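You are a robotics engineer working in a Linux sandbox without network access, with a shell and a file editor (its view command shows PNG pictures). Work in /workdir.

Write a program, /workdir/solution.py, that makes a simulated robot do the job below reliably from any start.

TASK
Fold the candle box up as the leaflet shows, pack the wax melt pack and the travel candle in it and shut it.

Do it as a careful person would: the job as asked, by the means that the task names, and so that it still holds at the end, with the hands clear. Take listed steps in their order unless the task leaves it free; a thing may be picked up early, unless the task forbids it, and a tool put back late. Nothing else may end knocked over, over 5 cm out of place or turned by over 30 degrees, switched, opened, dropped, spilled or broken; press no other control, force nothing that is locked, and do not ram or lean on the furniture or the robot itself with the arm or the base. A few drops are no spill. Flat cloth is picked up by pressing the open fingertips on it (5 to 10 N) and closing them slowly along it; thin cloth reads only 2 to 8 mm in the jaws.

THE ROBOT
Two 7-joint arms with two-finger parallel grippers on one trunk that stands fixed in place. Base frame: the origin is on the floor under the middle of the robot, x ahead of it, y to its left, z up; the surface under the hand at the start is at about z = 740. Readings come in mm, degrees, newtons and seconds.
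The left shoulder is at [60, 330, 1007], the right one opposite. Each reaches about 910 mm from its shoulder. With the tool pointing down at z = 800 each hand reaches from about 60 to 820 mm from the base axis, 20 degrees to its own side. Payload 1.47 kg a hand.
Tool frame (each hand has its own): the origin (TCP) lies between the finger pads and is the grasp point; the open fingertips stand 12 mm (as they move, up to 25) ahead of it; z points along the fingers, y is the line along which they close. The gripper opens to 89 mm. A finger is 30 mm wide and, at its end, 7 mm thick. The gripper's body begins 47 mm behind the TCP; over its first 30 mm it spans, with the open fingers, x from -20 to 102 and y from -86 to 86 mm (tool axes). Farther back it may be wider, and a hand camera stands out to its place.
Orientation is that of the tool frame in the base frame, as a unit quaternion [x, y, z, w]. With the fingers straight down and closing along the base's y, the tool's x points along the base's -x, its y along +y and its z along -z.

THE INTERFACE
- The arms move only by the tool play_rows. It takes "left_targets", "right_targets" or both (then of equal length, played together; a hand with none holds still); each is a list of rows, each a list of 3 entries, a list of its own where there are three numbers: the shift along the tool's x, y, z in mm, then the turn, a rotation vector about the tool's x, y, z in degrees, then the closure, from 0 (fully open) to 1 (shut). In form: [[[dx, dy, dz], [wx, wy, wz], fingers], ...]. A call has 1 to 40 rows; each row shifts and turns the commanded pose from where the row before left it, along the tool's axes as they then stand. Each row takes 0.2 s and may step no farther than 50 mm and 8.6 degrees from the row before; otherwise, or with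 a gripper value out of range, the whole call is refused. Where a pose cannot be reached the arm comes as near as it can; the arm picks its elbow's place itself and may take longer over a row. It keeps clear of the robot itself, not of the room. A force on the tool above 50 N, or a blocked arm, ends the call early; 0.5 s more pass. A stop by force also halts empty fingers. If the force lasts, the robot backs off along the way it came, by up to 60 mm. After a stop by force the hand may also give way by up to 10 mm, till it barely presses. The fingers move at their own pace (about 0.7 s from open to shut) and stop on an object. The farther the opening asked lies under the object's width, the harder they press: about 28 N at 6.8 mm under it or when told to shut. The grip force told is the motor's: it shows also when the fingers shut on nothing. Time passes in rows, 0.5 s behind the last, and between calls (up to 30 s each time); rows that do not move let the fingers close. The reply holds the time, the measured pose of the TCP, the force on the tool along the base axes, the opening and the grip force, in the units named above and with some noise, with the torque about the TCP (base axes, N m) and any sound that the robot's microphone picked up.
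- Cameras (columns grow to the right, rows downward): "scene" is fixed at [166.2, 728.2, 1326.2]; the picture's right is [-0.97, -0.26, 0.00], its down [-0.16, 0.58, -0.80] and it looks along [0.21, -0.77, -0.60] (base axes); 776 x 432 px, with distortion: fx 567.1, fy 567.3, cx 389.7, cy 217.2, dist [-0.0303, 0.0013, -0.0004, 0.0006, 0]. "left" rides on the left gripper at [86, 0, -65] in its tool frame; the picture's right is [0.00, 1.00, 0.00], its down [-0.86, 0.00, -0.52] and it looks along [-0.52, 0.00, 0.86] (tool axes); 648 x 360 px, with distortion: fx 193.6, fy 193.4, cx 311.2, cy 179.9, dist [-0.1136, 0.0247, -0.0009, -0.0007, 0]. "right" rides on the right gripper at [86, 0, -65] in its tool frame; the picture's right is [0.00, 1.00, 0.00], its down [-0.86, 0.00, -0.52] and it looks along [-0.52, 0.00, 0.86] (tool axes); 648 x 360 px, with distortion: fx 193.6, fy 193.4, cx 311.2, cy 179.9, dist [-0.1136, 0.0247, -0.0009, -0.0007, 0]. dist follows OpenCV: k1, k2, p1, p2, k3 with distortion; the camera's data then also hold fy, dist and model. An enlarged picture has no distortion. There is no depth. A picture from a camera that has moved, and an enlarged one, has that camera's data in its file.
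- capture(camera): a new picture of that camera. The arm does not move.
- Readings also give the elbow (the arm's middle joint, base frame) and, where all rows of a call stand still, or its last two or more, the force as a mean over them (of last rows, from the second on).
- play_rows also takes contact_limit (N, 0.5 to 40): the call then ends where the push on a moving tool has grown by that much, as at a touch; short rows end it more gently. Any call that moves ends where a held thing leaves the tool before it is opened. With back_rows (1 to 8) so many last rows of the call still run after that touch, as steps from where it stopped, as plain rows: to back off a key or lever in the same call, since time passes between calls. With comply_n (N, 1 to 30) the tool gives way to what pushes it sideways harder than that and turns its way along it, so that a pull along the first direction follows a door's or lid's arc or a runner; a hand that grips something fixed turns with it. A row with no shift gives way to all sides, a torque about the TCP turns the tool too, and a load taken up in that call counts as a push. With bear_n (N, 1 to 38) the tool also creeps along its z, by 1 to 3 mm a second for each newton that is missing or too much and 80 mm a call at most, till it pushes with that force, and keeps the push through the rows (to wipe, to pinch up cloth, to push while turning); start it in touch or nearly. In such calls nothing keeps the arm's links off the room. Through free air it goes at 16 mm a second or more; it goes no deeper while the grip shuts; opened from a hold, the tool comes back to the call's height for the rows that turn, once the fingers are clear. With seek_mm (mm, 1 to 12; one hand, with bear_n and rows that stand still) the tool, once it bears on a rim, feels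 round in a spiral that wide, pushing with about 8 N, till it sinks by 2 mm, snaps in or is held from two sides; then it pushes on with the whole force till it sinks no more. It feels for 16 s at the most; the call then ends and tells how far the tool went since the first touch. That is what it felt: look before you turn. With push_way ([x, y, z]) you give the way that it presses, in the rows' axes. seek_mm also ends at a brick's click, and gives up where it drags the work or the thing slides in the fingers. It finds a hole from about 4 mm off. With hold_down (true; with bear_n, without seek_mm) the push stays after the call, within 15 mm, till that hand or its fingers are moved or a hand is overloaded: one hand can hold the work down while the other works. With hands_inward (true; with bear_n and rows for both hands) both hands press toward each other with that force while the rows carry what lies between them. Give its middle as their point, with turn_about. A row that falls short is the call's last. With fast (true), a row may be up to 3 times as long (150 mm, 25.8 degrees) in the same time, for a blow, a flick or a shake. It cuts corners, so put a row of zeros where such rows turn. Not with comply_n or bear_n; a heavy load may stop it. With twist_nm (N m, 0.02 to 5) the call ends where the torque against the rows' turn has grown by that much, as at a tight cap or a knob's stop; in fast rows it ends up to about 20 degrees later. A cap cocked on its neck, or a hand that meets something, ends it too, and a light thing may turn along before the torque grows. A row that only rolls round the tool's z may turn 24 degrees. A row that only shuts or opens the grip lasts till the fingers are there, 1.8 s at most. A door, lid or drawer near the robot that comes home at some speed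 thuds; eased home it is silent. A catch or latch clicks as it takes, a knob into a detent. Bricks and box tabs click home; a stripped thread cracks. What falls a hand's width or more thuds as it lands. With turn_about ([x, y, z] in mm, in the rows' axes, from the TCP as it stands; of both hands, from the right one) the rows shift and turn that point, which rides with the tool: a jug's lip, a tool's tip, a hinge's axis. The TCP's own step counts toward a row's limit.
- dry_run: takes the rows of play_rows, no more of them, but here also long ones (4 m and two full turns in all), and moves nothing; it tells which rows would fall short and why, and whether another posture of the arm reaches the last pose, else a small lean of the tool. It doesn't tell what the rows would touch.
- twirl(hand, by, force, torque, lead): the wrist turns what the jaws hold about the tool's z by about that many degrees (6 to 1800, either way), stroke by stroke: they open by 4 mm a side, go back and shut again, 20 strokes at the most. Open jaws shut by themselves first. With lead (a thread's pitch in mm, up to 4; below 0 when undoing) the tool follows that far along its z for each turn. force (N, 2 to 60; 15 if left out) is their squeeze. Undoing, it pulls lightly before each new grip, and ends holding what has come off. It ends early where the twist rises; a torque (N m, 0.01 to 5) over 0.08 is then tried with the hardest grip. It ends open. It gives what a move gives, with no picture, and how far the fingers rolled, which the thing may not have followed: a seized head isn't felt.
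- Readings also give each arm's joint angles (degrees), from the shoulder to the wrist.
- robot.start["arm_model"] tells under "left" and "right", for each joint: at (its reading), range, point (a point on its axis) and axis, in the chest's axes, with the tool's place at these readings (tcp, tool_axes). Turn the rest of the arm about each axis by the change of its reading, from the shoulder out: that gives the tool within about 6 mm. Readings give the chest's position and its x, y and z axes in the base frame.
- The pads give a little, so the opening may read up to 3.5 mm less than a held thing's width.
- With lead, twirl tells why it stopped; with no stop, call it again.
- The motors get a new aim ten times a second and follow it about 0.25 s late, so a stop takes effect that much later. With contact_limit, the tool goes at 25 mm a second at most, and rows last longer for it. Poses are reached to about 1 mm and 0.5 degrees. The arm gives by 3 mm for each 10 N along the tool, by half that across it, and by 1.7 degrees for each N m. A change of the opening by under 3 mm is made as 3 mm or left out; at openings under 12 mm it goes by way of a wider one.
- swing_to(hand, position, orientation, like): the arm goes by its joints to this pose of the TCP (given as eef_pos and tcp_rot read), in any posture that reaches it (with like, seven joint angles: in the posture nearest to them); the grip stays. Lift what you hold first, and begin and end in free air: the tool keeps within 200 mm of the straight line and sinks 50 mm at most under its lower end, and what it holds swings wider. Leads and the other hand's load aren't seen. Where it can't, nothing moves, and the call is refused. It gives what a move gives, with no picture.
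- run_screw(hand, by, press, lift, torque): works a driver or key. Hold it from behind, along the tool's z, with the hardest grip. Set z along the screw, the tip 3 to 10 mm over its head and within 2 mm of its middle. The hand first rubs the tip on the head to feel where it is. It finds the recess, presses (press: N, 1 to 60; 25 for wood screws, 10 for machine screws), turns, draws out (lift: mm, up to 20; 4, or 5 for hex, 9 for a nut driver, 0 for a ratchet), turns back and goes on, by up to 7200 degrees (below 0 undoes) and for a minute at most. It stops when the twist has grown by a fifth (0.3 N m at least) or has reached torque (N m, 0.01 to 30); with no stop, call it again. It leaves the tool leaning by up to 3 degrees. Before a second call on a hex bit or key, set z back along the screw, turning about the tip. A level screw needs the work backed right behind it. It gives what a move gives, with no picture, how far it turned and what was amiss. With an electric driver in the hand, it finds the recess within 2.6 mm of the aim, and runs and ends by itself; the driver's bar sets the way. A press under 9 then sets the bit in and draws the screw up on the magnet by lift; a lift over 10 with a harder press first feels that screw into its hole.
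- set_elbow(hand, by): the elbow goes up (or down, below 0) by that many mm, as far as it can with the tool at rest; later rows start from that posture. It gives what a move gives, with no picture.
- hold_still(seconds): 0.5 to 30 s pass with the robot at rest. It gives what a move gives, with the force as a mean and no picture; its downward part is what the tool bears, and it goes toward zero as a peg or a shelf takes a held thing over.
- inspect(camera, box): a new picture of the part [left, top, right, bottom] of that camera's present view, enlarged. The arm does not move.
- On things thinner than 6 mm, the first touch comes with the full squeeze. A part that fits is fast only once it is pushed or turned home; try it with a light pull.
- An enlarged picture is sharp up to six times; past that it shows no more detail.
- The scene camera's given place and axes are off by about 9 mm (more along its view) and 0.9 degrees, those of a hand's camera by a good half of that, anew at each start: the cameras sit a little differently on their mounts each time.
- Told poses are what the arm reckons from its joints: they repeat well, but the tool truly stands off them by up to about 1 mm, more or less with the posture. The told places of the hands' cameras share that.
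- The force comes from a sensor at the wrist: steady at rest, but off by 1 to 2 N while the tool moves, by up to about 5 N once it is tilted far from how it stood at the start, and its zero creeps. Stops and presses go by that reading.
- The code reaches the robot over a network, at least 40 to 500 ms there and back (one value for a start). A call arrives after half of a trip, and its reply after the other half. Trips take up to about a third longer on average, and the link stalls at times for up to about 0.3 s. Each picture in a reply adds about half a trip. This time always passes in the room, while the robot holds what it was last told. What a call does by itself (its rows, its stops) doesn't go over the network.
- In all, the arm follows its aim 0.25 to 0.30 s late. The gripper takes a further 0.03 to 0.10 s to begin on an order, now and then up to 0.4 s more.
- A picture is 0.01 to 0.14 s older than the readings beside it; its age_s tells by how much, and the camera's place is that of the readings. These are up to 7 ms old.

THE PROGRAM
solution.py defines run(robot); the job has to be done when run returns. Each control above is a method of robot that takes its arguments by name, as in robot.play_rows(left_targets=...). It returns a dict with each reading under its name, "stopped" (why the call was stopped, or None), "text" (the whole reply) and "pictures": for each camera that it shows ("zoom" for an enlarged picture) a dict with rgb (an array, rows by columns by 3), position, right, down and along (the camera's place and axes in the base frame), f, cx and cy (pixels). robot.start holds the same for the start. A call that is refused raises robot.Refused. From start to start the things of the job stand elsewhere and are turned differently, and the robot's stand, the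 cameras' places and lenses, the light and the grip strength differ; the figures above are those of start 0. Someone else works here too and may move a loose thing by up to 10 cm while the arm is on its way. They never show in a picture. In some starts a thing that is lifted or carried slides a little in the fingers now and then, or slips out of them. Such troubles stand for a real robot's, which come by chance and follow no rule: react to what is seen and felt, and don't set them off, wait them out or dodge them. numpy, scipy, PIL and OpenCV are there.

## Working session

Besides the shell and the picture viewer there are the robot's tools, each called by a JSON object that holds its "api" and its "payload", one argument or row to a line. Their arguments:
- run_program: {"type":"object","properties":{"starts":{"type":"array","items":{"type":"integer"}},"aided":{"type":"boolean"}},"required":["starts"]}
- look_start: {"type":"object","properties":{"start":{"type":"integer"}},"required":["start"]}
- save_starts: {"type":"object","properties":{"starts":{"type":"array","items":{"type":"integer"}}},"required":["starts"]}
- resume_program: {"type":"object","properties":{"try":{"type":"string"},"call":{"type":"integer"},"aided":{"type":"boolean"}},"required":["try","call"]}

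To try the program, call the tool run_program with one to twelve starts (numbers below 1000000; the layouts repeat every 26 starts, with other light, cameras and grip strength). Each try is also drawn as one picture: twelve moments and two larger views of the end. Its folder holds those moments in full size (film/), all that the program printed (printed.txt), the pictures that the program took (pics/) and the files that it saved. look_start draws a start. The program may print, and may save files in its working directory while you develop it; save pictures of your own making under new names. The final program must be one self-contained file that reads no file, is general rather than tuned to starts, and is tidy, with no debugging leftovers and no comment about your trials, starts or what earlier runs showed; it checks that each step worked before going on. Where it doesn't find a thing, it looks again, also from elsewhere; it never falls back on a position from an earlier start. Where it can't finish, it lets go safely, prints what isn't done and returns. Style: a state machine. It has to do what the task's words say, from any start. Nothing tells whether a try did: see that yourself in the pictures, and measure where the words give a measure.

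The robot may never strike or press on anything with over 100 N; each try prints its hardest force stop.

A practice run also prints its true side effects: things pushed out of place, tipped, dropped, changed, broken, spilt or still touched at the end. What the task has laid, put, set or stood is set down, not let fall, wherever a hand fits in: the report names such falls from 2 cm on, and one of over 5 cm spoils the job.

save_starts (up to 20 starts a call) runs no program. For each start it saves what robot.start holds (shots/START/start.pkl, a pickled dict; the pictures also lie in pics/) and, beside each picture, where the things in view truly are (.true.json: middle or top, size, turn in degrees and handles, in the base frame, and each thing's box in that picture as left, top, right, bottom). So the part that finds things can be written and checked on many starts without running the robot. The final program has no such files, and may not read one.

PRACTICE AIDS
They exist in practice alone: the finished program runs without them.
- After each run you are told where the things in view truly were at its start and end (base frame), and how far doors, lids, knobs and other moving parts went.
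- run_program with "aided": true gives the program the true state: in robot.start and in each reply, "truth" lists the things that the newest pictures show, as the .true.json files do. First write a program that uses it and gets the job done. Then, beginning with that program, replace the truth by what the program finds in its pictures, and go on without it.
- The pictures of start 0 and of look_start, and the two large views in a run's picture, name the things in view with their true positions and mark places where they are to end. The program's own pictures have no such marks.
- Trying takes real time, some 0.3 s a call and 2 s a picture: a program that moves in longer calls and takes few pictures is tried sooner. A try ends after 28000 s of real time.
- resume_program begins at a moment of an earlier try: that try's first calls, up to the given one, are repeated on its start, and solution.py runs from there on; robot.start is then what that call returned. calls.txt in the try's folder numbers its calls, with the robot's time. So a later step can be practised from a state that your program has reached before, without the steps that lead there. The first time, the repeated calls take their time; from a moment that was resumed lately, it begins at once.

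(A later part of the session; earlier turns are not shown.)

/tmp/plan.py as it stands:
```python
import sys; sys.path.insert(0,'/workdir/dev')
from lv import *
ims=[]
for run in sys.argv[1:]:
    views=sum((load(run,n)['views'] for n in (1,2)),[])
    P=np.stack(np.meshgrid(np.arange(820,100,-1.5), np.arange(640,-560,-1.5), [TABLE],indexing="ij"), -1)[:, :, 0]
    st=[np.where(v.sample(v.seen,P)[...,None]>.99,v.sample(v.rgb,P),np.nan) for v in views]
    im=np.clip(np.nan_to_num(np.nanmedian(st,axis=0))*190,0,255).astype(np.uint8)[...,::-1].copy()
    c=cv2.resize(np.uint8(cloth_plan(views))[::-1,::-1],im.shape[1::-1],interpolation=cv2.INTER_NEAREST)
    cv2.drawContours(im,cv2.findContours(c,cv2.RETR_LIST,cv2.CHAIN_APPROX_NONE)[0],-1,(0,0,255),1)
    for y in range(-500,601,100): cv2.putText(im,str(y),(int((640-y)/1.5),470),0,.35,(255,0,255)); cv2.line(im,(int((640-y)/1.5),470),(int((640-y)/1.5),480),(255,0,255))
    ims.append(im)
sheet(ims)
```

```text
truly, at the start (base frame, mm): candle box middle [426.0, 49.0, 742.0], turned 174.0 degrees; wax melt pack middle [608.0, -228.0, 752.0], turned -159.0 degrees; candle box inside top [426.0, 48.0, 744.0], turned 174.0 degrees; travel candle middle [607.0, 34.0, 754.0], turned -85.0 degrees; candle box left front ear middle [523.0, 125.0, 743.0], turned to -0.0 degrees (shut 90.0, open 0.0); candle box wall top middle [437.0, 156.0, 743.0], turned to 0.0 degrees (shut 90.0, open 0.0); candle box inner wall middle [439.0, 178.0, 744.0], turned to 0.0 degrees (shut 90.0, open 0.0); candle box front wall middle [435.0, 133.0, 743.0], turned to 0.3 degrees (shut 90.0, open 0.0); yellow t-shirt middle [440.0, 286.0, 768.0], its own corners (two of the hem, then the upper outer ends) [[377.0, 304.0, 742.0], [406.0, 217.0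, 742.0], [437.0, 189.0, 741.0], [396.0, 368.0, 741.0]], the middle of its top edge [540.0, 265.0, 742.0], 21% lying open; candle box left side middle [515.0, 41.0, 742.0], turned to -0.0 degrees (shut 90.0, open 0.0); candle box right front ear middle [347.0, 143.0, 743.0], turned to -0.0 degrees (shut 90.0, open 0.0); towel middle [469.0, -411.0, 759.0], its own corners [[376.0, -414.0, 741.0], [459.0, -455.0, 741.0], [593.0, -432.0, 741.0], [540.0, -406.0, 772.0]], 20% lying open; candle box right side middle [338.0, 58.0, 742.0], turned to -0.0 degrees (shut 90.0, open 0.0); candle box left back ear middle [506.0, -42.0, 742.0], turned to 0.2 degrees (shut 90.0, open 0.0); candle box lid flap middle [403.0, -186.0, 742.0], turned to -0.0 degrees (shut 90.0, open 0.0); candle box back wall middle [418.0, -34.0, 742.0], turned to 0.2 degrees (shut 90.0, open 0.0)
truly, at the end (base frame, mm): candle box middle [483.0, -37.0, 741.0], turned -179.0 degrees; candle box inside top [483.0, -39.0, 743.0], turned -179.0 degrees; candle box wall top middle [483.0, 24.0, 781.0], turned to 85.7 degrees (shut 90.0, open 0.0); candle box lid flap middle [483.0, 15.0, 764.0], turned to 85.3 degrees (shut 90.0, open 0.0); candle box inner wall middle [483.0, 20.0, 762.0], turned to 93.3 degrees (shut 90.0, open 0.0); candle box front wall middle [483.0, 27.0, 761.0], turned to 89.2 degrees (shut 90.0, open 0.0); candle box lid middle [484.0, -45.0, 780.0], turned to 94.0 degrees (shut 90.0, open 0.0); candle box right side middle [414.0, -38.0, 761.0], turned to 89.1 degrees (shut 90.0, open 0.0); candle box left lid wing middle [549.0, -42.0, 765.0], turned to 86.9 degrees (shut 90.0, open 0.0); candle box left side middle [553.0, -37.0, 761.0], turned to 89.1 degrees (shut 90.0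, open 0.0); candle box back wall middle [484.0, -103.0, 761.0], turned to 86.8 degrees (shut 90.0, open 0.0); candle box left back ear middle [531.0, -98.0, 761.0], turned to 89.2 degrees (shut 90.0, open 0.0); box leaflet middle [795.0, -103.0, 873.0], turned -90.0 degrees; yellow t-shirt middle [439.0, 282.0, 766.0], its own corners (two of the hem, then the upper outer ends) [[375.0, 302.0, 742.0], [424.0, 213.0, 741.0], [425.0, 172.0, 751.0], [396.0, 368.0, 741.0]], the middle of its top edge [540.0, 265.0, 742.0], 21% lying open; towel middle [469.0, -411.0, 759.0], its own corners [[376.0, -414.0, 741.0], [459.0, -455.0, 741.0], [593.0, -432.0, 741.0], [540.0, -406.0, 772.0]], 20% lying open; folded yellow t-shirt middle [720.0, 278.0, 771.0], turned -89.0 degrees
truly, parts that move: candle box left front ear turns from 90 (shut) to 0 (open) degrees: -0 at the start, -0.2 to 141.3 on the way, 89.5 at the end; candle box wall top turns from 90 (shut) to 0 (open) degrees: 0 at the start, -0.5 to 86.8 on the way, 85.7 at the end; candle box inner wall turns from 90 (shut) to 0 (open) degrees: 0 at the start, -0.5 to 121.2 on the way, 93.3 at the end; candle box front wall turns from 90 (shut) to 0 (open) degrees: 0.3 at the start, -0.5 to 91.7 on the way, 89.2 at the end; candle box left side turns from 90 (shut) to 0 (open) degrees: -0 at the start, -0 to 129.1 on the way, 89.1 at the end; candle box right front ear turns from 90 (shut) to 0 (open) degrees: -0 at the start, -0.5 to 142.4 on the way, 89.5 at the end; candle box right side turns from 90 (shut) to 0 (open) degrees: -0 at the start, -0.1 to 124.1 on the way, 89.1 at the end; candle box left back ear turns from 90 (shut) to 0 (open) degrees: 0.2 at the start, 0.1 to 142.1 on the way, 89.2 at the end
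The box is folded, packed and shut.

start 247: the program ran to its end; ended at 728 s after 407 calls; force stops 0; side effects: none; picture: runs/083_start247/film.png
truly, at the start (base frame, mm): candle box middle [384.0, 93.0, 741.0], turned 174.0 degrees; wax melt pack middle [532.0, -108.0, 752.0], turned 26.0 degrees; candle box inside top [384.0, 91.0, 743.0], turned 174.0 degrees; travel candle middle [547.0, 204.0, 754.0], turned -73.0 degrees; candle box left lid wing middle [445.0, -79.0, 741.0], turned to 0.0 degrees (shut 90.0, open 0.0); candle box lid middle [367.0, -68.0, 741.0], turned to -0.0 degrees (shut 90.0, open 0.0); candle box left back ear middle [463.0, 1.0, 741.0], turned to 0.0 degrees (shut 90.0, open 0.0); folded yellow t-shirt middle [620.0, 428.0, 771.0], turned -89.0 degrees; candle box lid flap middle [360.0, -142.0, 741.0], turned to 0.0 degrees (shut 90.0, open 0.0); candle box back wall middle [375.0, 10.0, 741.0], turned to -0.0 degrees (shut 90.0, open 0.0); yellow t-shirt middle [340.0, 436.0, 768.0], its own corners (two of the hem, then the upper outer ends) [[277.0, 454.0, 742.0], [306.0, 367.0, 742.0], [336.0, 340.0, 741.0], [296.0, 518.0, 741.0]], the middle of its top edge [440.0, 415.0, 742.0], 20% lying open; folded yellow t-shirt middle [630.0, 432.0, 750.0], turned -91.0 degrees; towel middle [369.0, -261.0, 759.0], its own corners [[276.0, -264.0, 741.0], [359.0, -305.0, 741.0], [493.0, -282.0, 741.0], [440.0, -256.0, 772.0]], 20% lying open; candle box right lid wing middle [289.0, -63.0, 741.0], turned to 0.0 degrees (shut 90.0, open 0.0); candle box inner wall middle [398.0, 221.0, 741.0], turned to 0.0 degrees (shut 90.0, open 0.0); candle box left side middle [472.0, 84.0, 741.0], turned to -0.0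 degrees (shut 90.0, open 0.0)
truly, at the end (base frame, mm): candle box middle [459.0, 108.0, 741.0], turned 179.0 degrees; candle box inside top [459.0, 106.0, 743.0], turned 179.0 degrees; candle box wall top middle [460.0, 169.0, 781.0], turned to 86.0 degrees (shut 90.0, open 0.0); candle box lid flap middle [460.0, 161.0, 763.0], turned to 84.9 degrees (shut 90.0, open 0.0); candle box inner wall middle [460.0, 165.0, 762.0], turned to 93.0 degrees (shut 90.0, open 0.0); candle box front wall middle [460.0, 172.0, 761.0], turned to 89.2 degrees (shut 90.0, open 0.0); candle box lid middle [459.0, 101.0, 779.0], turned to 94.4 degrees (shut 90.0, open 0.0); candle box right lid wing middle [394.0, 104.0, 765.0], turned to 87.0 degrees (shut 90.0, open 0.0); candle box right side middle [390.0, 109.0, 761.0], turned to 89.2 degrees (shut 90.0, open 0.0); candle box left lid wing middle [524.0, 103.0, 765.0], turned to 87.0 degrees (shut 90.0, open 0.0); candle box left side middle [528.0, 107.0, 761.0], turned to 89.2 degrees (shut 90.0, open 0.0); candle box back wall middle [459.0, 43.0, 761.0], turned to 86.8 degrees (shut 90.0, open 0.0); candle box left back ear middle [506.0, 47.0, 761.0], turned to 89.2 degrees (shut 90.0, open 0.0); box leaflet middle [698.0, 30.0, 873.0], turned -90.0 degrees; yellow t-shirt middle [340.0, 436.0, 768.0], its own corners (two of the hem, then the upper outer ends) [[277.0, 454.0, 742.0], [306.0, 367.0, 742.0], [336.0, 340.0, 741.0], [296.0, 518.0, 741.0]], the middle of its top edge [440.0, 415.0, 742.0], 21% lying open; folded yellow t-shirt middle [620.0, 428.0, 771.0], turned -89.0 degrees
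truly, parts that move: candle box left lid wing turns from 90 (shut) to 0 (open) degrees: 0 at the start, -0.4 to 94.5 on the way, 87 at the end; candle box lid turns from 90 (shut) to 0 (open) degrees: -0 at the start, -3.2 to 94.4 on the way, 94.4 at the end; candle box left back ear turns from 90 (shut) to 0 (open) degrees: 0 at the start, 0 to 141.9 on the way, 89.2 at the end; candle box lid flap turns from 90 (shut) to 0 (open) degrees: 0 at the start, -0.3 to 109 on the way, 84.9 at the end; candle box back wall turns from 90 (shut) to 0 (open) degrees: -0 at the start, -0.9 to 90.7 on the way, 86.8 at the end; candle box right lid wing turns from 90 (shut) to 0 (open) degrees: 0 at the start, 0 to 99.1 on the way, 87 at the end; candle box inner wall turns from 90 (shut) to 0 (open) degrees: 0 at the start, 0 to 121 on the way, 93 at the end; candle box left side turns from 90 (shut) to 0 (open) degrees: -0 at the start, -0 to 128 on the way, 89.2 at the end
pack_candle: the travel candle is not to be seen in the box.
pack_candle: the travel candle is not to be seen in the box.
The box is folded, packed and shut.
```

View /workdir/runs/083_start227/film.png

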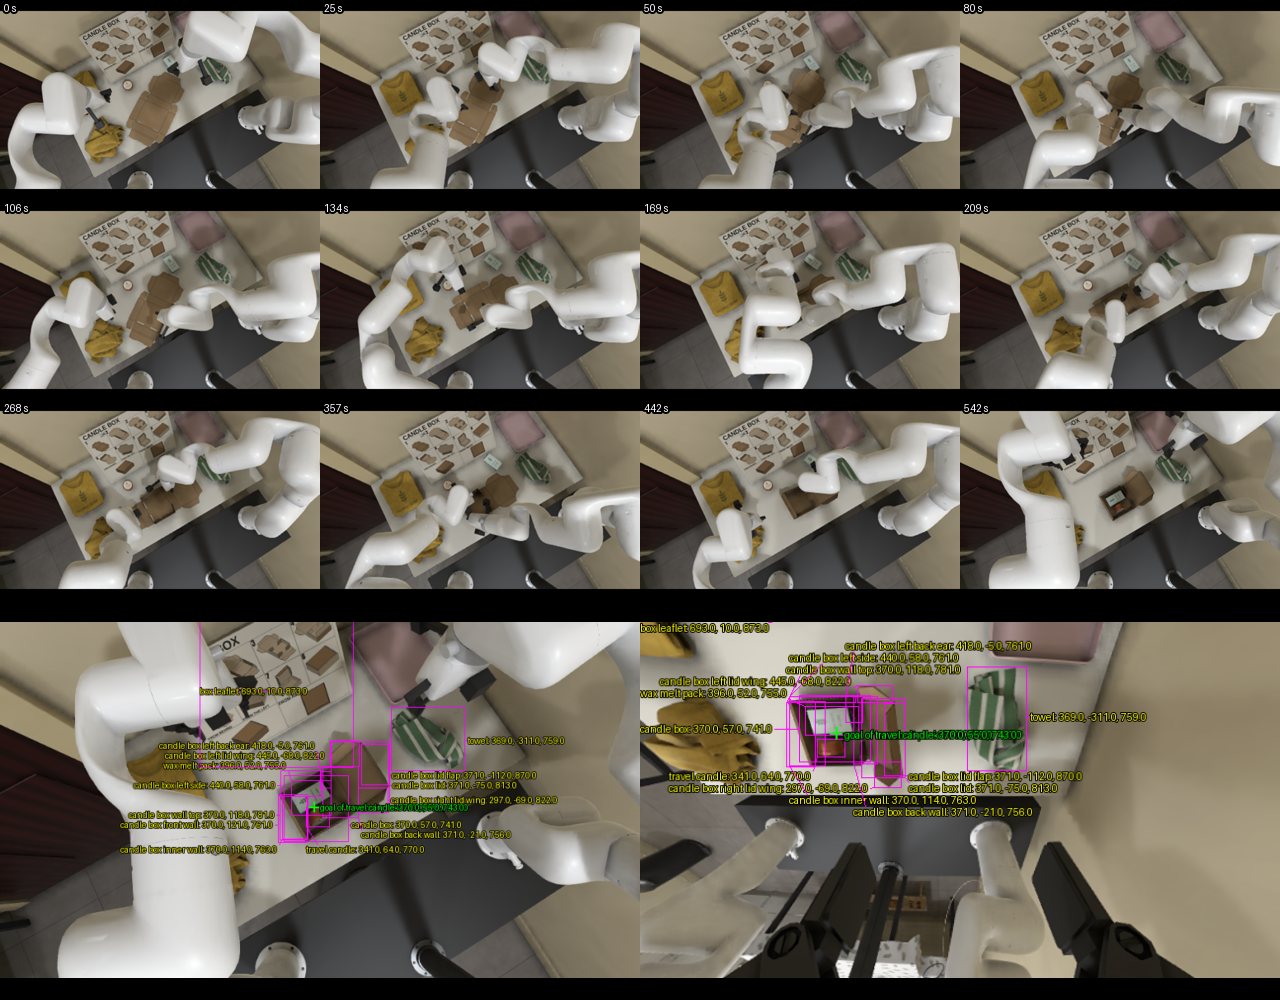

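```bash
cd /workdir; ls runs/083_start227 runs/083_start227/pics | head -30; ls runs/083_start227/pics | tail -50 | tr '\n' ' '; tail -75 runs/083_start227/calls.txt | cut -c1-150
```

```text
runs/083_start227:
calls.txt
film
film.png
pics
printed.txt
solution.py

runs/083_start227/pics:
000_left.json
000_left.png
000_right.json
000_right.png
000_scene.json
000_scene.png
005_left.json
005_left.png
006_right.json
006_right.png
010_left.json
010_left.png
011_right.json
011_right.png
018_left.json
018_left.png
019_right.json
019_right.png
024_left.json
024_left.png
025_right.json
283_left.json 283_left.png 285_left.json 285_left.png 290_left.json 290_left.png 291_right.json 291_right.png 301_left.json 301_left.png 302_right.json 302_right.png 303_left.json 303_left.png 306_left.json 306_left.png 307_right.json 307_right.png 310_left.json 310_left.png 311_right.json 311_right.png 318_left.json 318_left.png 319_right.json 319_right.png 320_left.json 320_left.png 323_left.json 323_left.png 324_right.json 324_right.png 328_left.json 328_left.png 329_right.json 329_right.png 336_left.json 336_left.png 337_right.json 337_right.png 338_left.json 338_left.png 341_left.json 341_left.png 342_right.json 342_right.png 345_left.json 345_left.png 346_right.json 346_right.png 231 476.1 s play_rows
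232 476.2 s capture
233 477.6 s play_rows
234 480.8 s play_rows
235 482.5 s play_rows
236 482.6 s capture
237 482.8 s capture
238 483.2 s capture
239 484.7 s play_rows
240 484.9 s capture
241 486.0 s play_rows
242 486.2 s capture
243 487.2 s play_rows
244 489.2 s play_rows
245 491.3 s play_rows
246 492.8 s play_rows
247 492.9 s capture
248 493.1 s capture
249 495.4 s play_rows
250 496.3 s play_rows
251 497.8 s play_rows
252 499.3 s play_rows
253 500.6 s play_rows
254 501.7 s play_rows
255 502.6 s play_rows
256 504.3 s play_rows
257 504.5 s capture
258 504.7 s capture
259 505.1 s capture
260 506.2 s play_rows
261 507.3 s play_rows
262 507.4 s capture
263 507.6 s capture
264 509.0 s play_rows
265 510.1 s play_rows
266 510.2 s capture
267 510.4 s capture
268 511.7 s play_rows
269 512.8 s play_rows
270 513.8 s play_rows
271 514.9 s play_rows
272 516.4 s play_rows
273 517.9 s play_rows
274 518.1 s capture
275 518.3 s capture
276 518.7 s capture
277 519.9 s play_rows
278 520.9 s play_rows
279 521.1 s capture
280 521.3 s capture
281 522.6 s play_rows
282 523.6 s play_rows
283 523.8 s capture
284 524.0 s capture
285 525.3 s play_rows
286 526.4 s play_rows
287 527.4 s play_rows
288 528.5 s play_rows
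289 530.0 s play_rows
290 531.5 s play_rows
291 531.6 s capture
292 532.0 s capture
293 532.4 s capture
294 533.6 s play_rows
295 534.7 s play_rows
296 534.8 s capture
297 535.0 s capture
298 536.3 s play_rows
299 537.4 s play_rows
300 537.5 s capture
301 537.7 s capture
302 539.0 s play_rows
303 540.0 s play_rows
304 541.1 s play_rows
305 542.2 s play_rows
```

```bash
cd /workdir
python - <<'E'
import cv2,glob,numpy as np
fs=sorted(glob.glob('runs/083_start227/pics/*_left.png'))
fs=[f for f in fs if 280<=int(f.split('/')[-1][:3])<=311]
print(fs)
ims=[cv2.putText(cv2.imread(f),f[-12:],(5,20),0,.6,(0,255,255),2) for f in fs[:6]]
while len(ims)<6: ims.append(ims[0]*0)
cv2.imwrite('/tmp/a.png',np.vstack([np.hstack(ims[i:i+2]) for i in (0,2,4)]))
fs=sorted(glob.glob('runs/083_start247/pics/*_left.png'))
print([f[-12:-9] for f in fs])
E
grep -n capture runs/083_start247/calls.txt | tail -60 | cut -d: -f2 | awk '{printf "%s:%s ",$1,$2}'
```

```text
['runs/083_start227/pics/281_left.png', 'runs/083_start227/pics/283_left.png', 'runs/083_start227/pics/285_left.png', 'runs/083_start227/pics/290_left.png', 'runs/083_start227/pics/301_left.png', 'runs/083_start227/pics/303_left.png', 'runs/083_start227/pics/306_left.png', 'runs/083_start227/pics/310_left.png']
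['000', '007', '012', '023', '029', '042', '052', '058', '068', '078', '084', '089', '102', '107', '118', '125', '131', '149', '155', '177', '181', '202', '220', '228', '258', '262', '271', '282', '296', '298', '300', '302', '307', '315', '322', '324', '327', '330', '332', '337', '345', '352', '363', '375', '389', '393', '415', '422', '435', '437', '439', '454', '456']
183:371.1 184:371.3 191:383.3 192:383.5 218:448.6 219:448.7 222:452.1 223:452.2 230:465.0 231:465.1 232:465.6 234:467.0 236:468.3 241:474.7 242:474.8 248:485.1 254:493.4 255:493.6 256:494.0 258:496.2 260:497.5 265:504.3 266:504.4 272:514.0 279:522.0 280:522.2 281:522.5 284:524.8 285:525.0 287:527.8 289:529.1 294:535.9 295:536.0 301:544.7 308:554.2 309:554.4 310:554.8 312:557.0 314:558.2 319:565.0 320:565.1 326:574.5 330:580.2 331:580.3 343:603.7 344:603.8 347:608.3 348:608.5 368:653.4 369:653.5 374:663.3 375:663.4 387:688.3 388:688.5 389:690.1 391:693.4 392:693.5 405:725.9 406:726.1 407:727.8 
```

View /tmp/a.png

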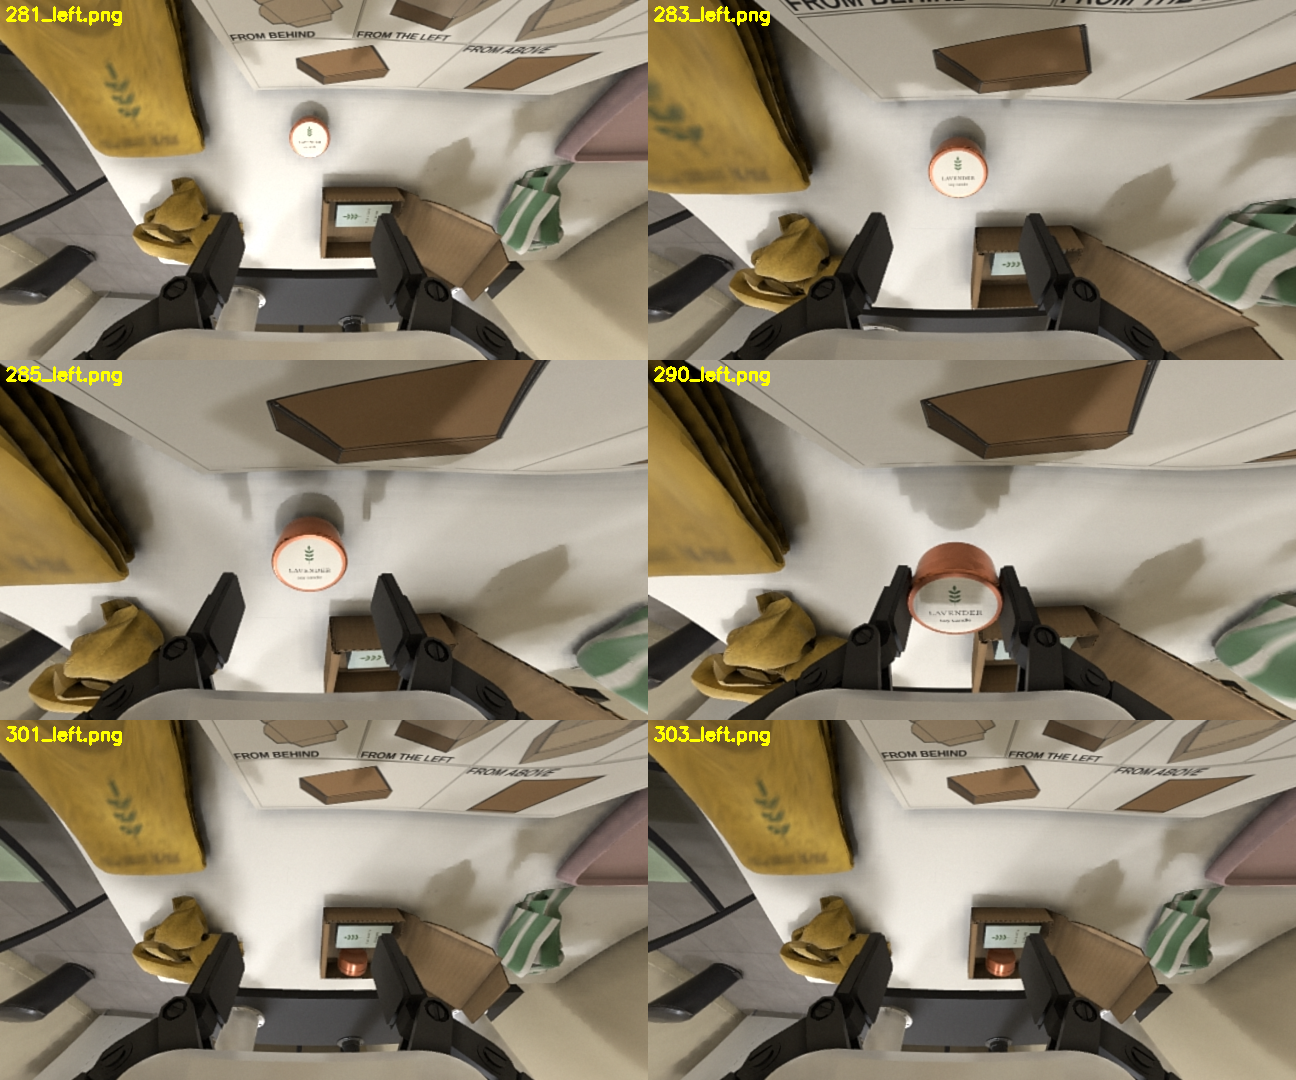

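```bash
cd /workdir; python - <<'E'
import cv2,glob,numpy as np
fs=['runs/083_start247/pics/%s_left.png'%k for k in ('307','315','324','327','330','332','337','345','352','363')]
ims=[cv2.putText(cv2.imread(f),f[-12:],(5,20),0,.6,(0,255,255),2) for f in fs]
cv2.imwrite('/tmp/a.png',np.vstack([np.hstack(ims[i:i+2]) for i in (0,2,4,6,8)]))
E
```

```text
(no output)
```

View /tmp/a.png

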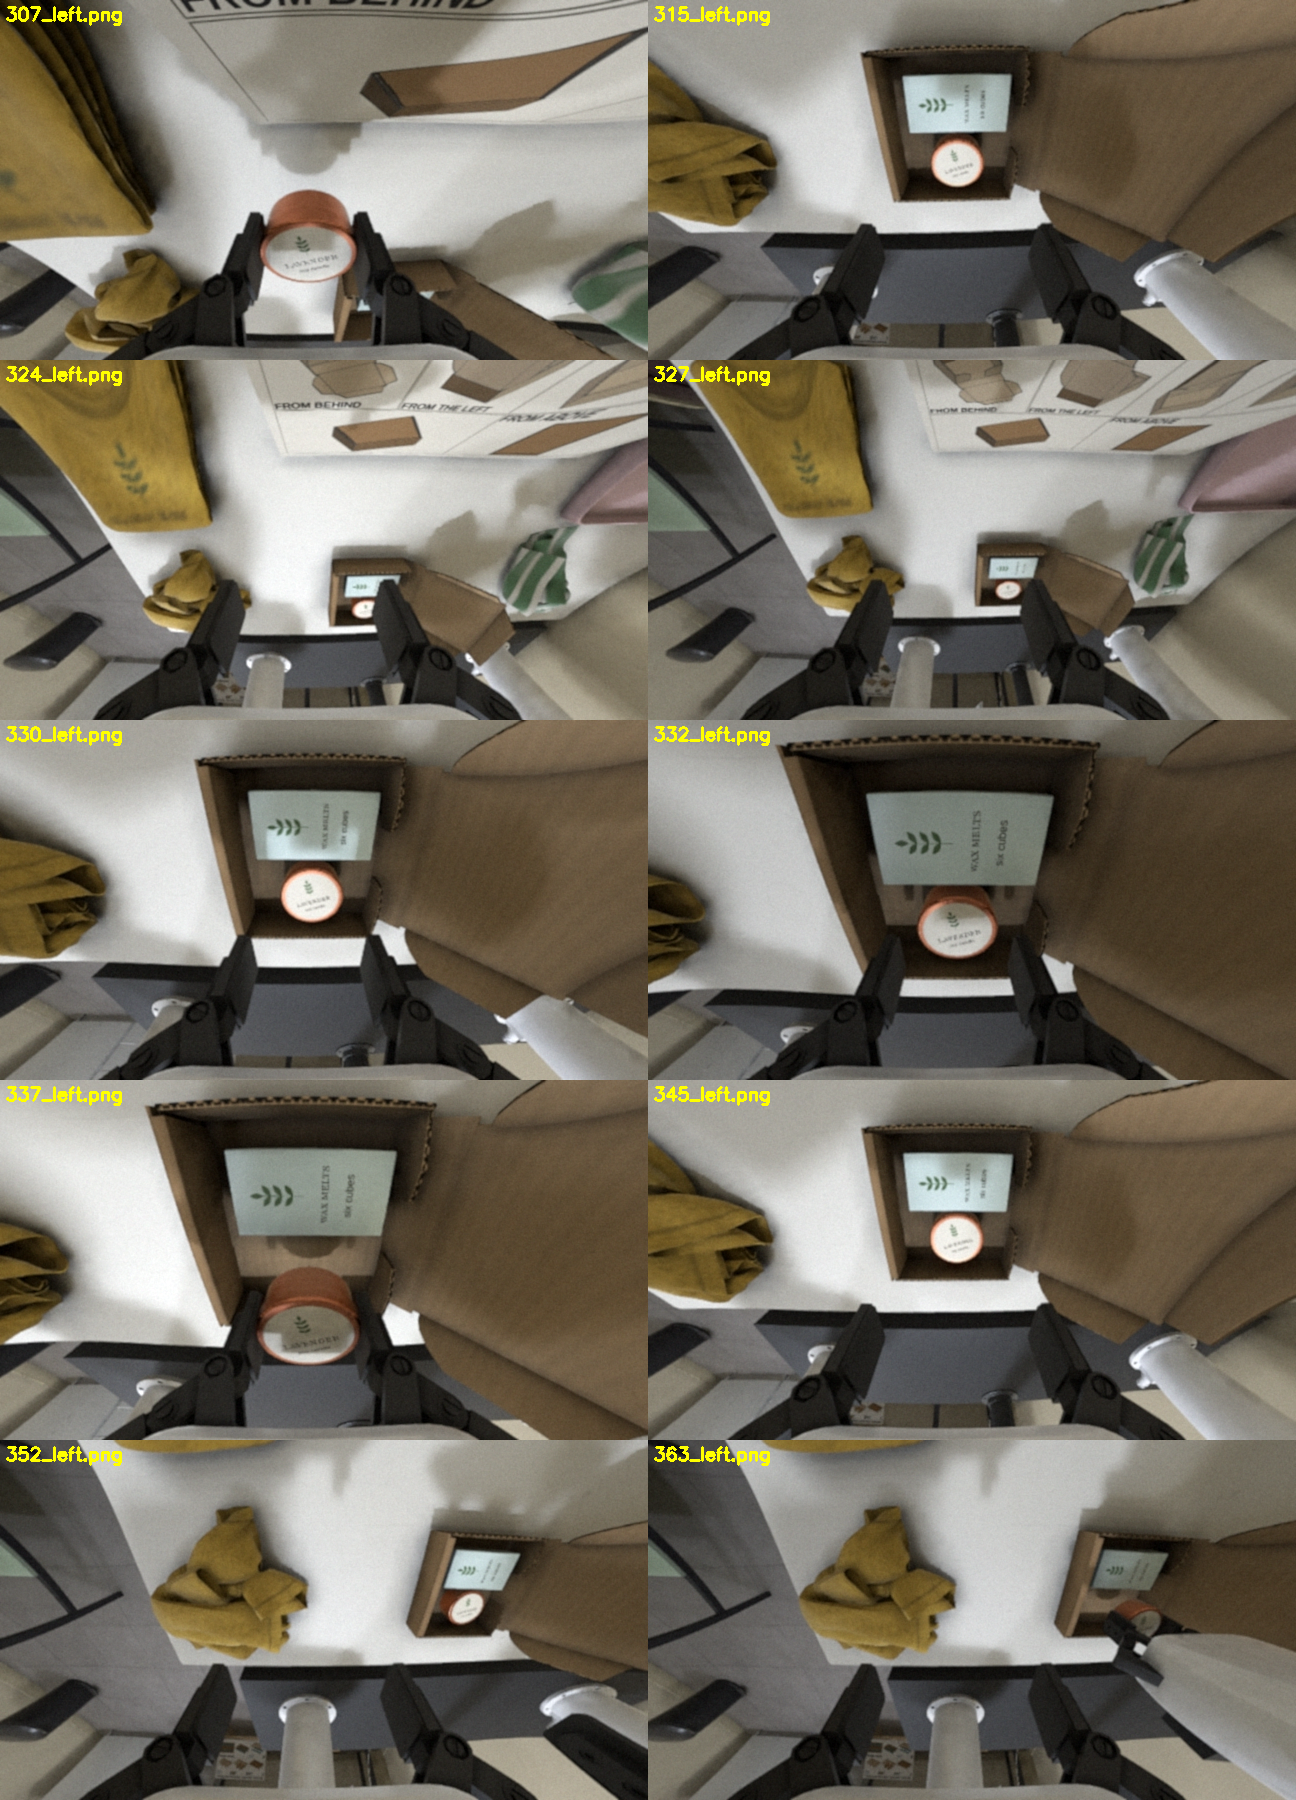

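```bash
cd /workdir; for r in $(seq 62 83); do d=$(printf "%03d" $r); n=$(ls -d runs/${d}_start* 2>/dev/null | wc -l); echo "run $d n=$n: $(cat runs/${d}_start*/printed.txt 2>/dev/null | grep -v '^The box is' | sort | uniq -c | sort -rn | cut -c1-100 | tr -s ' ' | tr '\n' ';' | cut -c1-600)"; done; grep -h "left the tool" runs/0[6-8]*/log.txt | sed 's/.*L\([0-9]*\) .*/\1/' | sort | uniq -c | sort -rn | head; cat dev/lv.py; cat runs/083_start247/pics/315_left.json
```

```text
run 062 n=8:  3 tuck_wings: the arm did not reach its posture.; 2 crease_lid: the arm did not reach its posture.; 1 pack_wax: the wax melt pack has moved.; 1 pack_wax: the wax melt pack did not reach the floor.; 1 Not done: tuck wings and the steps after it.; 1 Not done: pack wax and the steps after it.; 1 Not done: crease lid and the steps after it.;
run 063 n=12:  10 pack_candle: the box was not to be made out.; 8 Not done: pack candle and the steps after it.; 6 pack_candle: a pose was out of reach.; 4 The left hand could not draw back fully: a pose was out of reach.; 1 pack_wax: the wax melt pack is not in the box.; 1 pack_wax: the wax melt pack has moved.; 1 pack_wax: stopped in row 6 (right hand): the arm was blocked (forearm on something outside);; 1 crease_lid: the right hand's fingers are 0.0 mm apart, not 2.6.; 1 crease_lid: stopped in row 13 (right hand): the arm was blocked (forearm on something outsid; 1 crease_far_side: the right hand's fing
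run 064 n=1:  1 t: 476.0; 1 right_tcp_rot: [0.706, 0.708, 0.001, 0.004]; 1 right_joint angles: [-128.7, 1.1, 173.9, 114.6, -0.6, 66.3, -44.7]; 1 right_gripper_force: 0.0; 1 right_grip_width: 88.8; 1 right_ft_torque: [-0.05, 0.04, 0.0]; 1 right_elbow: [93.8, -297.0, 130; 1 right_eef_pos: [391.6, 1.3, 988.3]; 1 right_contact_force: [0.3, 0.4, 0.2]; 1 left_tcp_rot: [1.0, -0.002, 0.0, 0.002]; 1 left_joint angles: [6.6, -29.7, 10.0, 141.2, 5.5, 68.2, 13.1]; 1 left_gripper_force: 0.1; 1 left_grip_width: 46.4; 1 left_ft_torque: [-0.12, -0.05, 0.01]; 1 left_elbow: [-40.1, 331.9, 1287.0]; 1 left_eef_pos: [368.9, 22
run 065 n=12:  4 free_blank: the cloth did not come off the blank.; 2 pack_wax: the box was not to be made out.; 2 crease_far_side: the box was not to be made out.; 1 pack_wax: the wax melt pack slipped out.; 1 pack_candle: the travel candle has moved.; 1 crease_lid: the left hand's fingers are 0.0 mm apart, not 2.6.; 1 Not done: press lid and the steps after it.; 1 Not done: pack wax and the steps after it.; 1 Not done: free blank and the steps after it.; 1 Not done: crease far side and the steps after it.;
run 066 n=0: 
run 067 n=12:  2 crease_near_side: play_rows was refused: the controller broke the call off; the robot may ha; 2 Not done: crease near side and the steps after it.;
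run 068 n=6:  1 free_blank: the box was not to be made out.; 1 fold_near_side: stopped in row 2 (left hand): the force on the tool passed its limit at 50 N; 1 fold_near_side: stopped in row 16 (left hand): the force on the tool passed its limit at 50 ; 1 cv2.error: OpenCV(4.12.0) :-1: error: (-5:Bad argument) in function 'distanceTransform'; 1 Traceback (most recent call last):; 1 Not done: fold near side and the steps after it.; 1 > Overload resolution failed:; 1 > - src is not a numpy array, neither a scalar; 1 > - Expected Ptr<cv::UMat> for argument 'src'; 1 File "solution.py", line 873, in find_snag; 1
run 069 n=12:  2 crease_near_side: a pose was out of reach.; 1 pack_wax: the wax melt pack has moved.; 1 pack_candle: the travel candle is not in the fingers.; 1 Not done: crease near side and the steps after it.;
run 070 n=6:  2 Not done: crease near side and the steps after it.; 1 crease_near_side: stopped in row 1 (right hand): the force on the tool passed its limit at 5; 1 crease_near_side: stopped in row 1 (right hand): the force on the tool passed its limit at 5;
run 071 n=8:  4 The right hand could not draw back fully: stopped in row 3 (right hand): the arm was blocked; 3 check_snag: stopped in row 2 (right hand): the arm was blocked (forearm on something outside; 2 The right hand could not draw back fully: stopped in row 1 (right hand): the arm was blocked; 1 free_blank: stopped in row 3 (right hand): the arm was blocked (forearm on something outside; 1 free_blank: stopped in row 2 (right hand): the arm was blocked (forearm on something outside; 1 check_snag: stopped in row 4 (right hand): the arm was blocked (forearm on something outside; 1 check_snag: stopped i
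run 072 n=12:  4 fold_near_side: a pose was out of reach.; 4 The right hand could not draw back fully: a pose was out of reach.; 3 tuck_wings: a pose was out of reach.; 2 pack_candle: the travel candle has moved.; 2 fold_front_wall: the box was not to be made out.; 2 fold_front_wall: a pose was out of reach.; 1 pack_candle: the box was not to be made out.; 1 free_blank: the cloth did not come off the blank.; 1 crease_near_side: the finger did not find its touch.; 1 Not done: tuck wings and the steps after it.; 1 Not done: fold near side and the steps after it.; 1 Not done: fold front wall and the steps afte
run 073 n=3:  1 fold_near_side: a pose was out of reach.; 1 fold_front_wall: a pose was out of reach.; 1 Not done: fold near side and the steps after it.; 1 Not done: fold front wall and the steps after it.;
run 074 n=1: 
run 075 n=12:  1 pack_wax: the wax melt pack was not found.;
run 076 n=9:  8 crease_near_side: the box was not to be made out.; 8 Not done: crease near side and the steps after it.;
run 077 n=12:  3 fold_front_wall: the box was not to be made out.; 2 pack_candle: the travel candle has moved.; 2 free_blank: the cloth did not come off the blank.; 1 pack_wax: the wax melt pack has moved.; 1 pack_candle: the box was not to be made out.; 1 Not done: fold front wall and the steps after it.;
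run 078 n=1:  1 {'front': 89.5, 'top': 70.6, 'inner': 106.3, 'back': -0.0, 'lid': 0.0, 'flap': 0.0, 'near': ; 1 #1 t374 wait F[0.5 -1.6 -32.4]@[-35 -41 2] K[-9.4 -13.7 -37.6]@[49 -63 44] LFE=90 IW=106 FW=; 1 * {'front': 89.5, 'top': 70.6, 'inner': 106.2, 'near': 88.4, 'far': 87.8, 'near front ear':; 1 ;
run 079 n=1:  1 {front: 88.9, top: 34.6, inner: 111.8, back: 0.0, lid: 0.0, flap: 0.0, near: 89.2, near fron; 1 #9 t359 K F[-0.2 -4.4 -32.5]@[-33 -45 2] box[1 -3 0 1 0] ; 1 #8 t356 Fbear F[-0.4 -5 -33.1]@[-33 -44 2] K[2.2 8.6 -2.6]@[69 12 8] w3.9 box[1 -3 0 1 0] ; 1 #7 t354 Fbear F[-1.1 -1.6 -31.4]@[-33 -44 2] K[2.1 8.7 -3.5]@[69 12 8] w3.9 box[1 -3 0 1 0] ; 1 #6 t351 Fbear F[3.6 -7.4 -29.6]@[-33 -45 2] K[2.2 8.9 -3.7]@[69 11 8] w3.9 box[1 -3 0 1 0] ; 1 #5 t348 Fbear F[-12.4 -1.3 -31.5]@[-33 -45 2] K[2.8 9.3 -3 ]@[70 11 8] w3.9 box[1 -3 0 1 0] ; 1 #4 t345 Fbear F[-5 -7.4 -7.7]@[-33 -45 3] K[2.4 9.4 -3.4]@[
run 080 n=1:  1 {front: 88.9, top: 34.5, inner: 111.8, back: 0.0, lid: 0.0, flap: 0.0, near: 89.1, near fron; 1 #9 t366 Fbear F[2.6 -5.7 -31.5]@[-29 -80 3] K[3.8 16.4 -1.9]@[71 8 8] w13.2 box[10 -26 0 17 ; 1 #8 t364 Fbear F[-2.7 -2.9 -31 ]@[-29 -80 2] K[3.7 16.5 -2.6]@[71 8 8] w13.2 box[9 -26 0 17 0; 1 #7 t362 Fbear F[3 -5.9 -30.2]@[-29 -81 3] K[4 17.1 -2.6]@[71 8 8] w13.2 IW=115 WT=63 box[9 -; 1 #6 t359 Fbear F[-17.4 -19.6 -32.3]@[-31 -86 3] K[12.3 26.3 4.2]@[67 4 8] w14.1 IW=118 WT=61 ; 1 #5 t356 Fbear F[-10.7 -25.5 -4.2]@[-31 -86 6] K[10.8 25.8 2.2]@[67 4 8] w13.2 box[6 -31 2 18; 1 #4 t351 Fbear F[-5.9 
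run 081 n=1:  1 {front: 89.5, top: 70.6, inner: 106.3, back: -0.0, lid: 0.0, flap: 0.0, near: 88.5, near fro; 1 #6 t389 Kbear F[1.9 -1.3 -32.3]@[-36 -42 2] K[-8.8 -11.3 -33.5]@[49 -63 43] rq[-73 -30 144 1; 1 #5 t386 Kbear F[3 -3 -31.1]@[-36 -42 2] K[-6 -8.6 -21.4]@[50 -62 45] rq[-72 -30 143 130 36 0; 1 #4 t382 Kbear F[2.7 -3.7 -32.1]@[-36 -42 2] K[-1.7 -2.9 -7.9]@[50 -62 45] rq[-71 -30 142 130; 1 #3 t379 Fbear F[2.7 -4.1 -31.8]@[-36 -41 3] ; 1 #2 t376 Fbear F[1.5 -1.7 -30.5]@[-35 -42 2] IW=112 WT=68 ; 1 #1 t374 K F[-0.5 -2 -33.9]@[-34 -41 2] rq[-70 -29 141 130 35 2 91] LFE=90 IW=107 FW=90 WT=70; 1 * {front
run 082 n=12:  1 pack_candle: the travel candle slipped out.; 1 fold_near_side: stopped in row 3 (right hand): the arm was blocked (forearm on something out; 1 fold_near_side: stopped in row 10 (left hand): the force on the tool passed its limit at 50 ; 1 fold_front_wall: the box was not to be made out.; 1 fold_front_wall: stopped in row 4 (left hand): the force on the tool passed its limit at 54 ; 1 The right hand could not draw back fully: stopped in row 3 (right hand): the arm was blocked; 1 Not done: fold near side and the steps after it.; 1 Not done: fold front wall and the steps after it.;
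run 083 n=12:  3 pack_candle: the travel candle was not found.; 2 pack_wax: the wax melt pack has moved.; 2 pack_candle: the travel candle is not to be seen in the box.; 1 pack_candle: the travel candle slipped out.; 1 fold_front_ears: a pose was out of reach.; 1 Not done: pack candle and the steps after it.;
     11 1697
      9 1669
      8 1643
      5 1592
      3 1712
      2 1659
      2 1637
      2 1582
      1 1655
      1 1606
"load look pickles: from lv import *; L=load(run,n)"
import pickle,glob,os,sys,time
exec(open('/workdir/src/p1_base.py').read()+open('/workdir/src/p2_vision.py').read()+open('/workdir/src/p3_job.py').read())
np.set_printoptions(precision=1,suppress=True,linewidth=200)
_m={}
def model(run):
    if run not in _m: _m[run]=pickle.load(open(sorted(glob.glob(f'/workdir/runs/{run}/state_*.pkl'))[0],'rb'))['model']
    return _m[run]
def load(run,n):
    d=pickle.load(open(f'/workdir/runs/{run}/look_{n:03d}.pkl','rb')); d['views']=[]; d['box'].setdefault('pitch',0.)
    if d['true']: d['true'].setdefault('pitch',0.)
    for s in d['shots']:
        r=dict(s); r.update(model(run)); hands=[Hand(h,r) for h in('left','right')]
        c=Camera(s['picture']); c.error,c.white=d['cams'][s['camera']]; c.error=c.error.copy()
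        d['views'].append(View(c,s['picture'],hands[0].solids()+hands[1].solids()))
    return d
def show(view,solids=None,extra=None,crop=True,scale=1.6):
    im=np.clip(view.rgb*190,0,255).astype(np.uint8)[...,::-1].copy(); im[~view.seen]=(im[~view.seen]*.5).astype(np.uint8)+np.uint8([40,0,0])
    im=cv2.resize(im,None,fx=scale,fy=scale,interpolation=cv2.INTER_CUBIC)
    if solids is not None:
        rows=view.outline(solids)
        if len(rows):
            px=view.trace(np.vstack(solids),rows); off,tell=view.edges(px,rows[:,3:],3)
            for p,o,t in zip(px,off,tell): cv2.circle(im,tuple(((p+.5)*scale-.5).round().astype(int)),1,(0,200,0) if t and abs(o)<1.8 else (0,0,255) if t else (255,128,0),-1)
    for s in extra or []: cv2.polylines(im,[cv2.convexHull(((view.project(s)+.5)*scale).astype(np.int32))],True,(255,0,255),1)
    if crop and solids is not None:
        c=np.clip(view.project(np.vstack(solids)),0,CANVAS); c=(c.min(0)+c.max(0))/2*scale; w,h=640,440
        x=int(np.clip(c[0]-w/2,0,im.shape[1]-w)); y=int(np.clip(c[1]-h/2,0,im.shape[0]-h)); im=im[y:y+h,x:x+w]
    return im
def sheet(ims,cols=2,name='/tmp/sheet.png'):
    ims=list(ims)+[np.zeros_like(ims[0])]*(-len(ims)%cols)
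    cv2.imwrite(name,np.vstack([np.hstack(ims[i:i+cols]) for i in range(0,len(ims),cols)]))
{"position": [418.4, 97.3, 947.4], "right": [-0.0307, -0.9995, 0.0013], "down": [-0.8554, 0.027, 0.5173], "along": [-0.5171, 0.0148, -0.8559], "f": 193.6, "cx": 311.2, "cy": 179.9, "fy": 193.4, "dist": [-0.1136, 0.0247, -0.0009, -0.0007, 0], "model": "radial", "age_s": 0.103}
```

```bash
cd /workdir; cat dev/plan.py; cat dev/exp_peel2.py; ls runs | grep -E "^0(70|71|76|82)"
```

```text
"plan.py RUN_startS:LOOK:cam ... : box-frame plan views of the lid end"
import sys,pickle,cv2,numpy as np
exec(open('/workdir/src/p1_base.py').read()+open('/workdir/src/p2_vision.py').read())
tiles=[]
for a in sys.argv[1:]:
    run,k,cam=a.split(':'); d=pickle.load(open(f'/workdir/runs/{run}/look_{int(k):03d}.pkl','rb'))
    s=[s for s in d['shots'] if s['camera']==cam][0]; p=s['picture']; b=d['true']; b['mirror']=-1 if cosd(b['yaw'])>0 else 1
    c=Camera(p)
    last=pickle.load(open(sorted(__import__('glob').glob(f'/workdir/runs/{run}/look_*.pkl'))[-1],'rb'))
    c.error,c.white=last['cams'][cam]
    v=View(c,p,[])
    X_,Y_=np.meshgrid(np.arange(-130,130,.5),np.arange(330,110,-.5))
    P=vec(b['x'],b['y'],TABLE)+np.stack([X_,Y_,0*X_+3],-1)@box_axes(b).T
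    im=v.sample(v.rgb.astype(np.float32),P)
    im=np.clip(im*(215/np.percentile(im,95)),0,255).astype(np.uint8)
    px=lambda x,y:(int((x+130)*2),int((330-y)*2))
    for q in (((-64.4,110),(-64.4,221)),((64.4,110),(64.4,221)),((-64.4,221),(64.4,221))): cv2.line(im,px(*q[0]),px(*q[1]),(0,0,255),1)
    for t in d['truth'].get('yellow t-shirt',{}).get('own_corners',[]):
        x,y,_=box_axes(b).T@(vec(*t)-vec(b['x'],b['y'],TABLE)); cv2.circle(im,px(x,y),4,(255,0,0),1)
    cv2.putText(im,a,(5,14),0,.45,(255,0,0),1); tiles.append(im)
while len(tiles)%3: tiles.append(0*tiles[0])
cv2.imwrite('/tmp/sheet.png',np.vstack([np.hstack(tiles[i:i+3]) for i in range(0,len(tiles),3)])[...,::-1])

import json
def start_number(s):
    p = s.robot.start['pictures']; key = np.concatenate([np.array(p[c]['rgb']).mean((0, 1)) for c in ('left', 'right', 'scene')])
    m = json.load(open('/workdir/dev/startkeys.json')); return int(min(m, key=lambda n: np.abs(m[n] - key).sum()))
def corners(s, tag=''):
    t, b = s.truth.get('yellow t-shirt'), s.true_box()
    if t and b:
        keep = s.box; s.box = b
        s.log('    c', tag, *[s.to_box(vec(*c)).round().astype(int) for c in t['own_corners'][1:3]], 'K', s.tip(s.left).round().astype(int), 'F', s.tip(s.right).round().astype(int)); s.box = keep
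def snap(s, name):
    for h in s.hands:
        r = s.call('capture', camera=h.name); cv2.imwrite(f'x_{name}_{h.name}.png', np.array(r['pictures'][h.name]['rgb']).astype(np.uint8)[..., ::-1])
def peel(s):
    n = start_number(s); v = (n // 26 - 2) % 4; s.log('START', n, 'variant', v); t0 = time.time()
    left, right = s.hands; x, y, _ = s.to_box(s.snag); s.script = []; s.fresh = {}
    px, py = (np.clip(x, -50, 50), min(y, 210)) if v == 0 else (np.clip(x, -35, 35), y - 25)
    def over_cloth(x, y, height, width): return s.way((x, y, height), tool(90, 20, 90), width)
    def over_lid(height, back=0): return s.way((px, py - 32 - back, height), tool(180, 35, -90), 0)
    s.approach({left: over_cloth(x, y, 120, 60), right: over_lid(110, 70)})
    s.log('snag', x, y); corners(s)
    s.move(left, over_cloth(x, y, 45, 60)); s.move(left, over_cloth(x, y, 5, 60), contact_limit=6, step=4)
    height = s.tip(left)[2]
    s.move(left, *(over_cloth(x, y, height - sink, width) for sink, width in enumerate(np.linspace(48, 0, 4))))
    z = height + 14
    s.play({left: [over_cloth(x, y, height + 4, 0), over_cloth(px, py, z, 0)], right: [over_lid(40, 50), over_lid(14, 25)]}, step=12); corners(s, 'lifted')
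    s.move(right, over_lid(9)); most = 0
    while z < 150 and time.time() - t0 < 2400:
        f = -left.force[2]; most = max(most, f)
        if f > 38 or right.force[2] > 44 or left.width < .8: break
        z += 14 if f < 2 else 8 if f < 20 else 5
        s.move(left, over_cloth(px, py, z, 0), step=8); corners(s, round(z))
    snap(s, 'up'); s.log('MOST', most)
    s.play({left: [over_cloth(x, y, height + 8, 0)], right: [over_lid(60, 60)]}, step=20); corners(s, 'down')
    return 'done'
Dev.crease_near_side = peel
Rehearsal.plan = lambda s, state: None
070_start103
070_start54
070_start56
070_start77
070_start80
070_start82
071_start103
071_start54
071_start56
071_start77
071_start78
071_start80
071_start82
071_start86
076_start103
076_start106
076_start108
076_start129
076_start54
076_start56
076_start77
076_start80
076_start82
082_start103
082_start325
082_start329
082_start331
082_start333
082_start335
082_start336
082_start54
082_start56
082_start77
082_start80
082_start82
```

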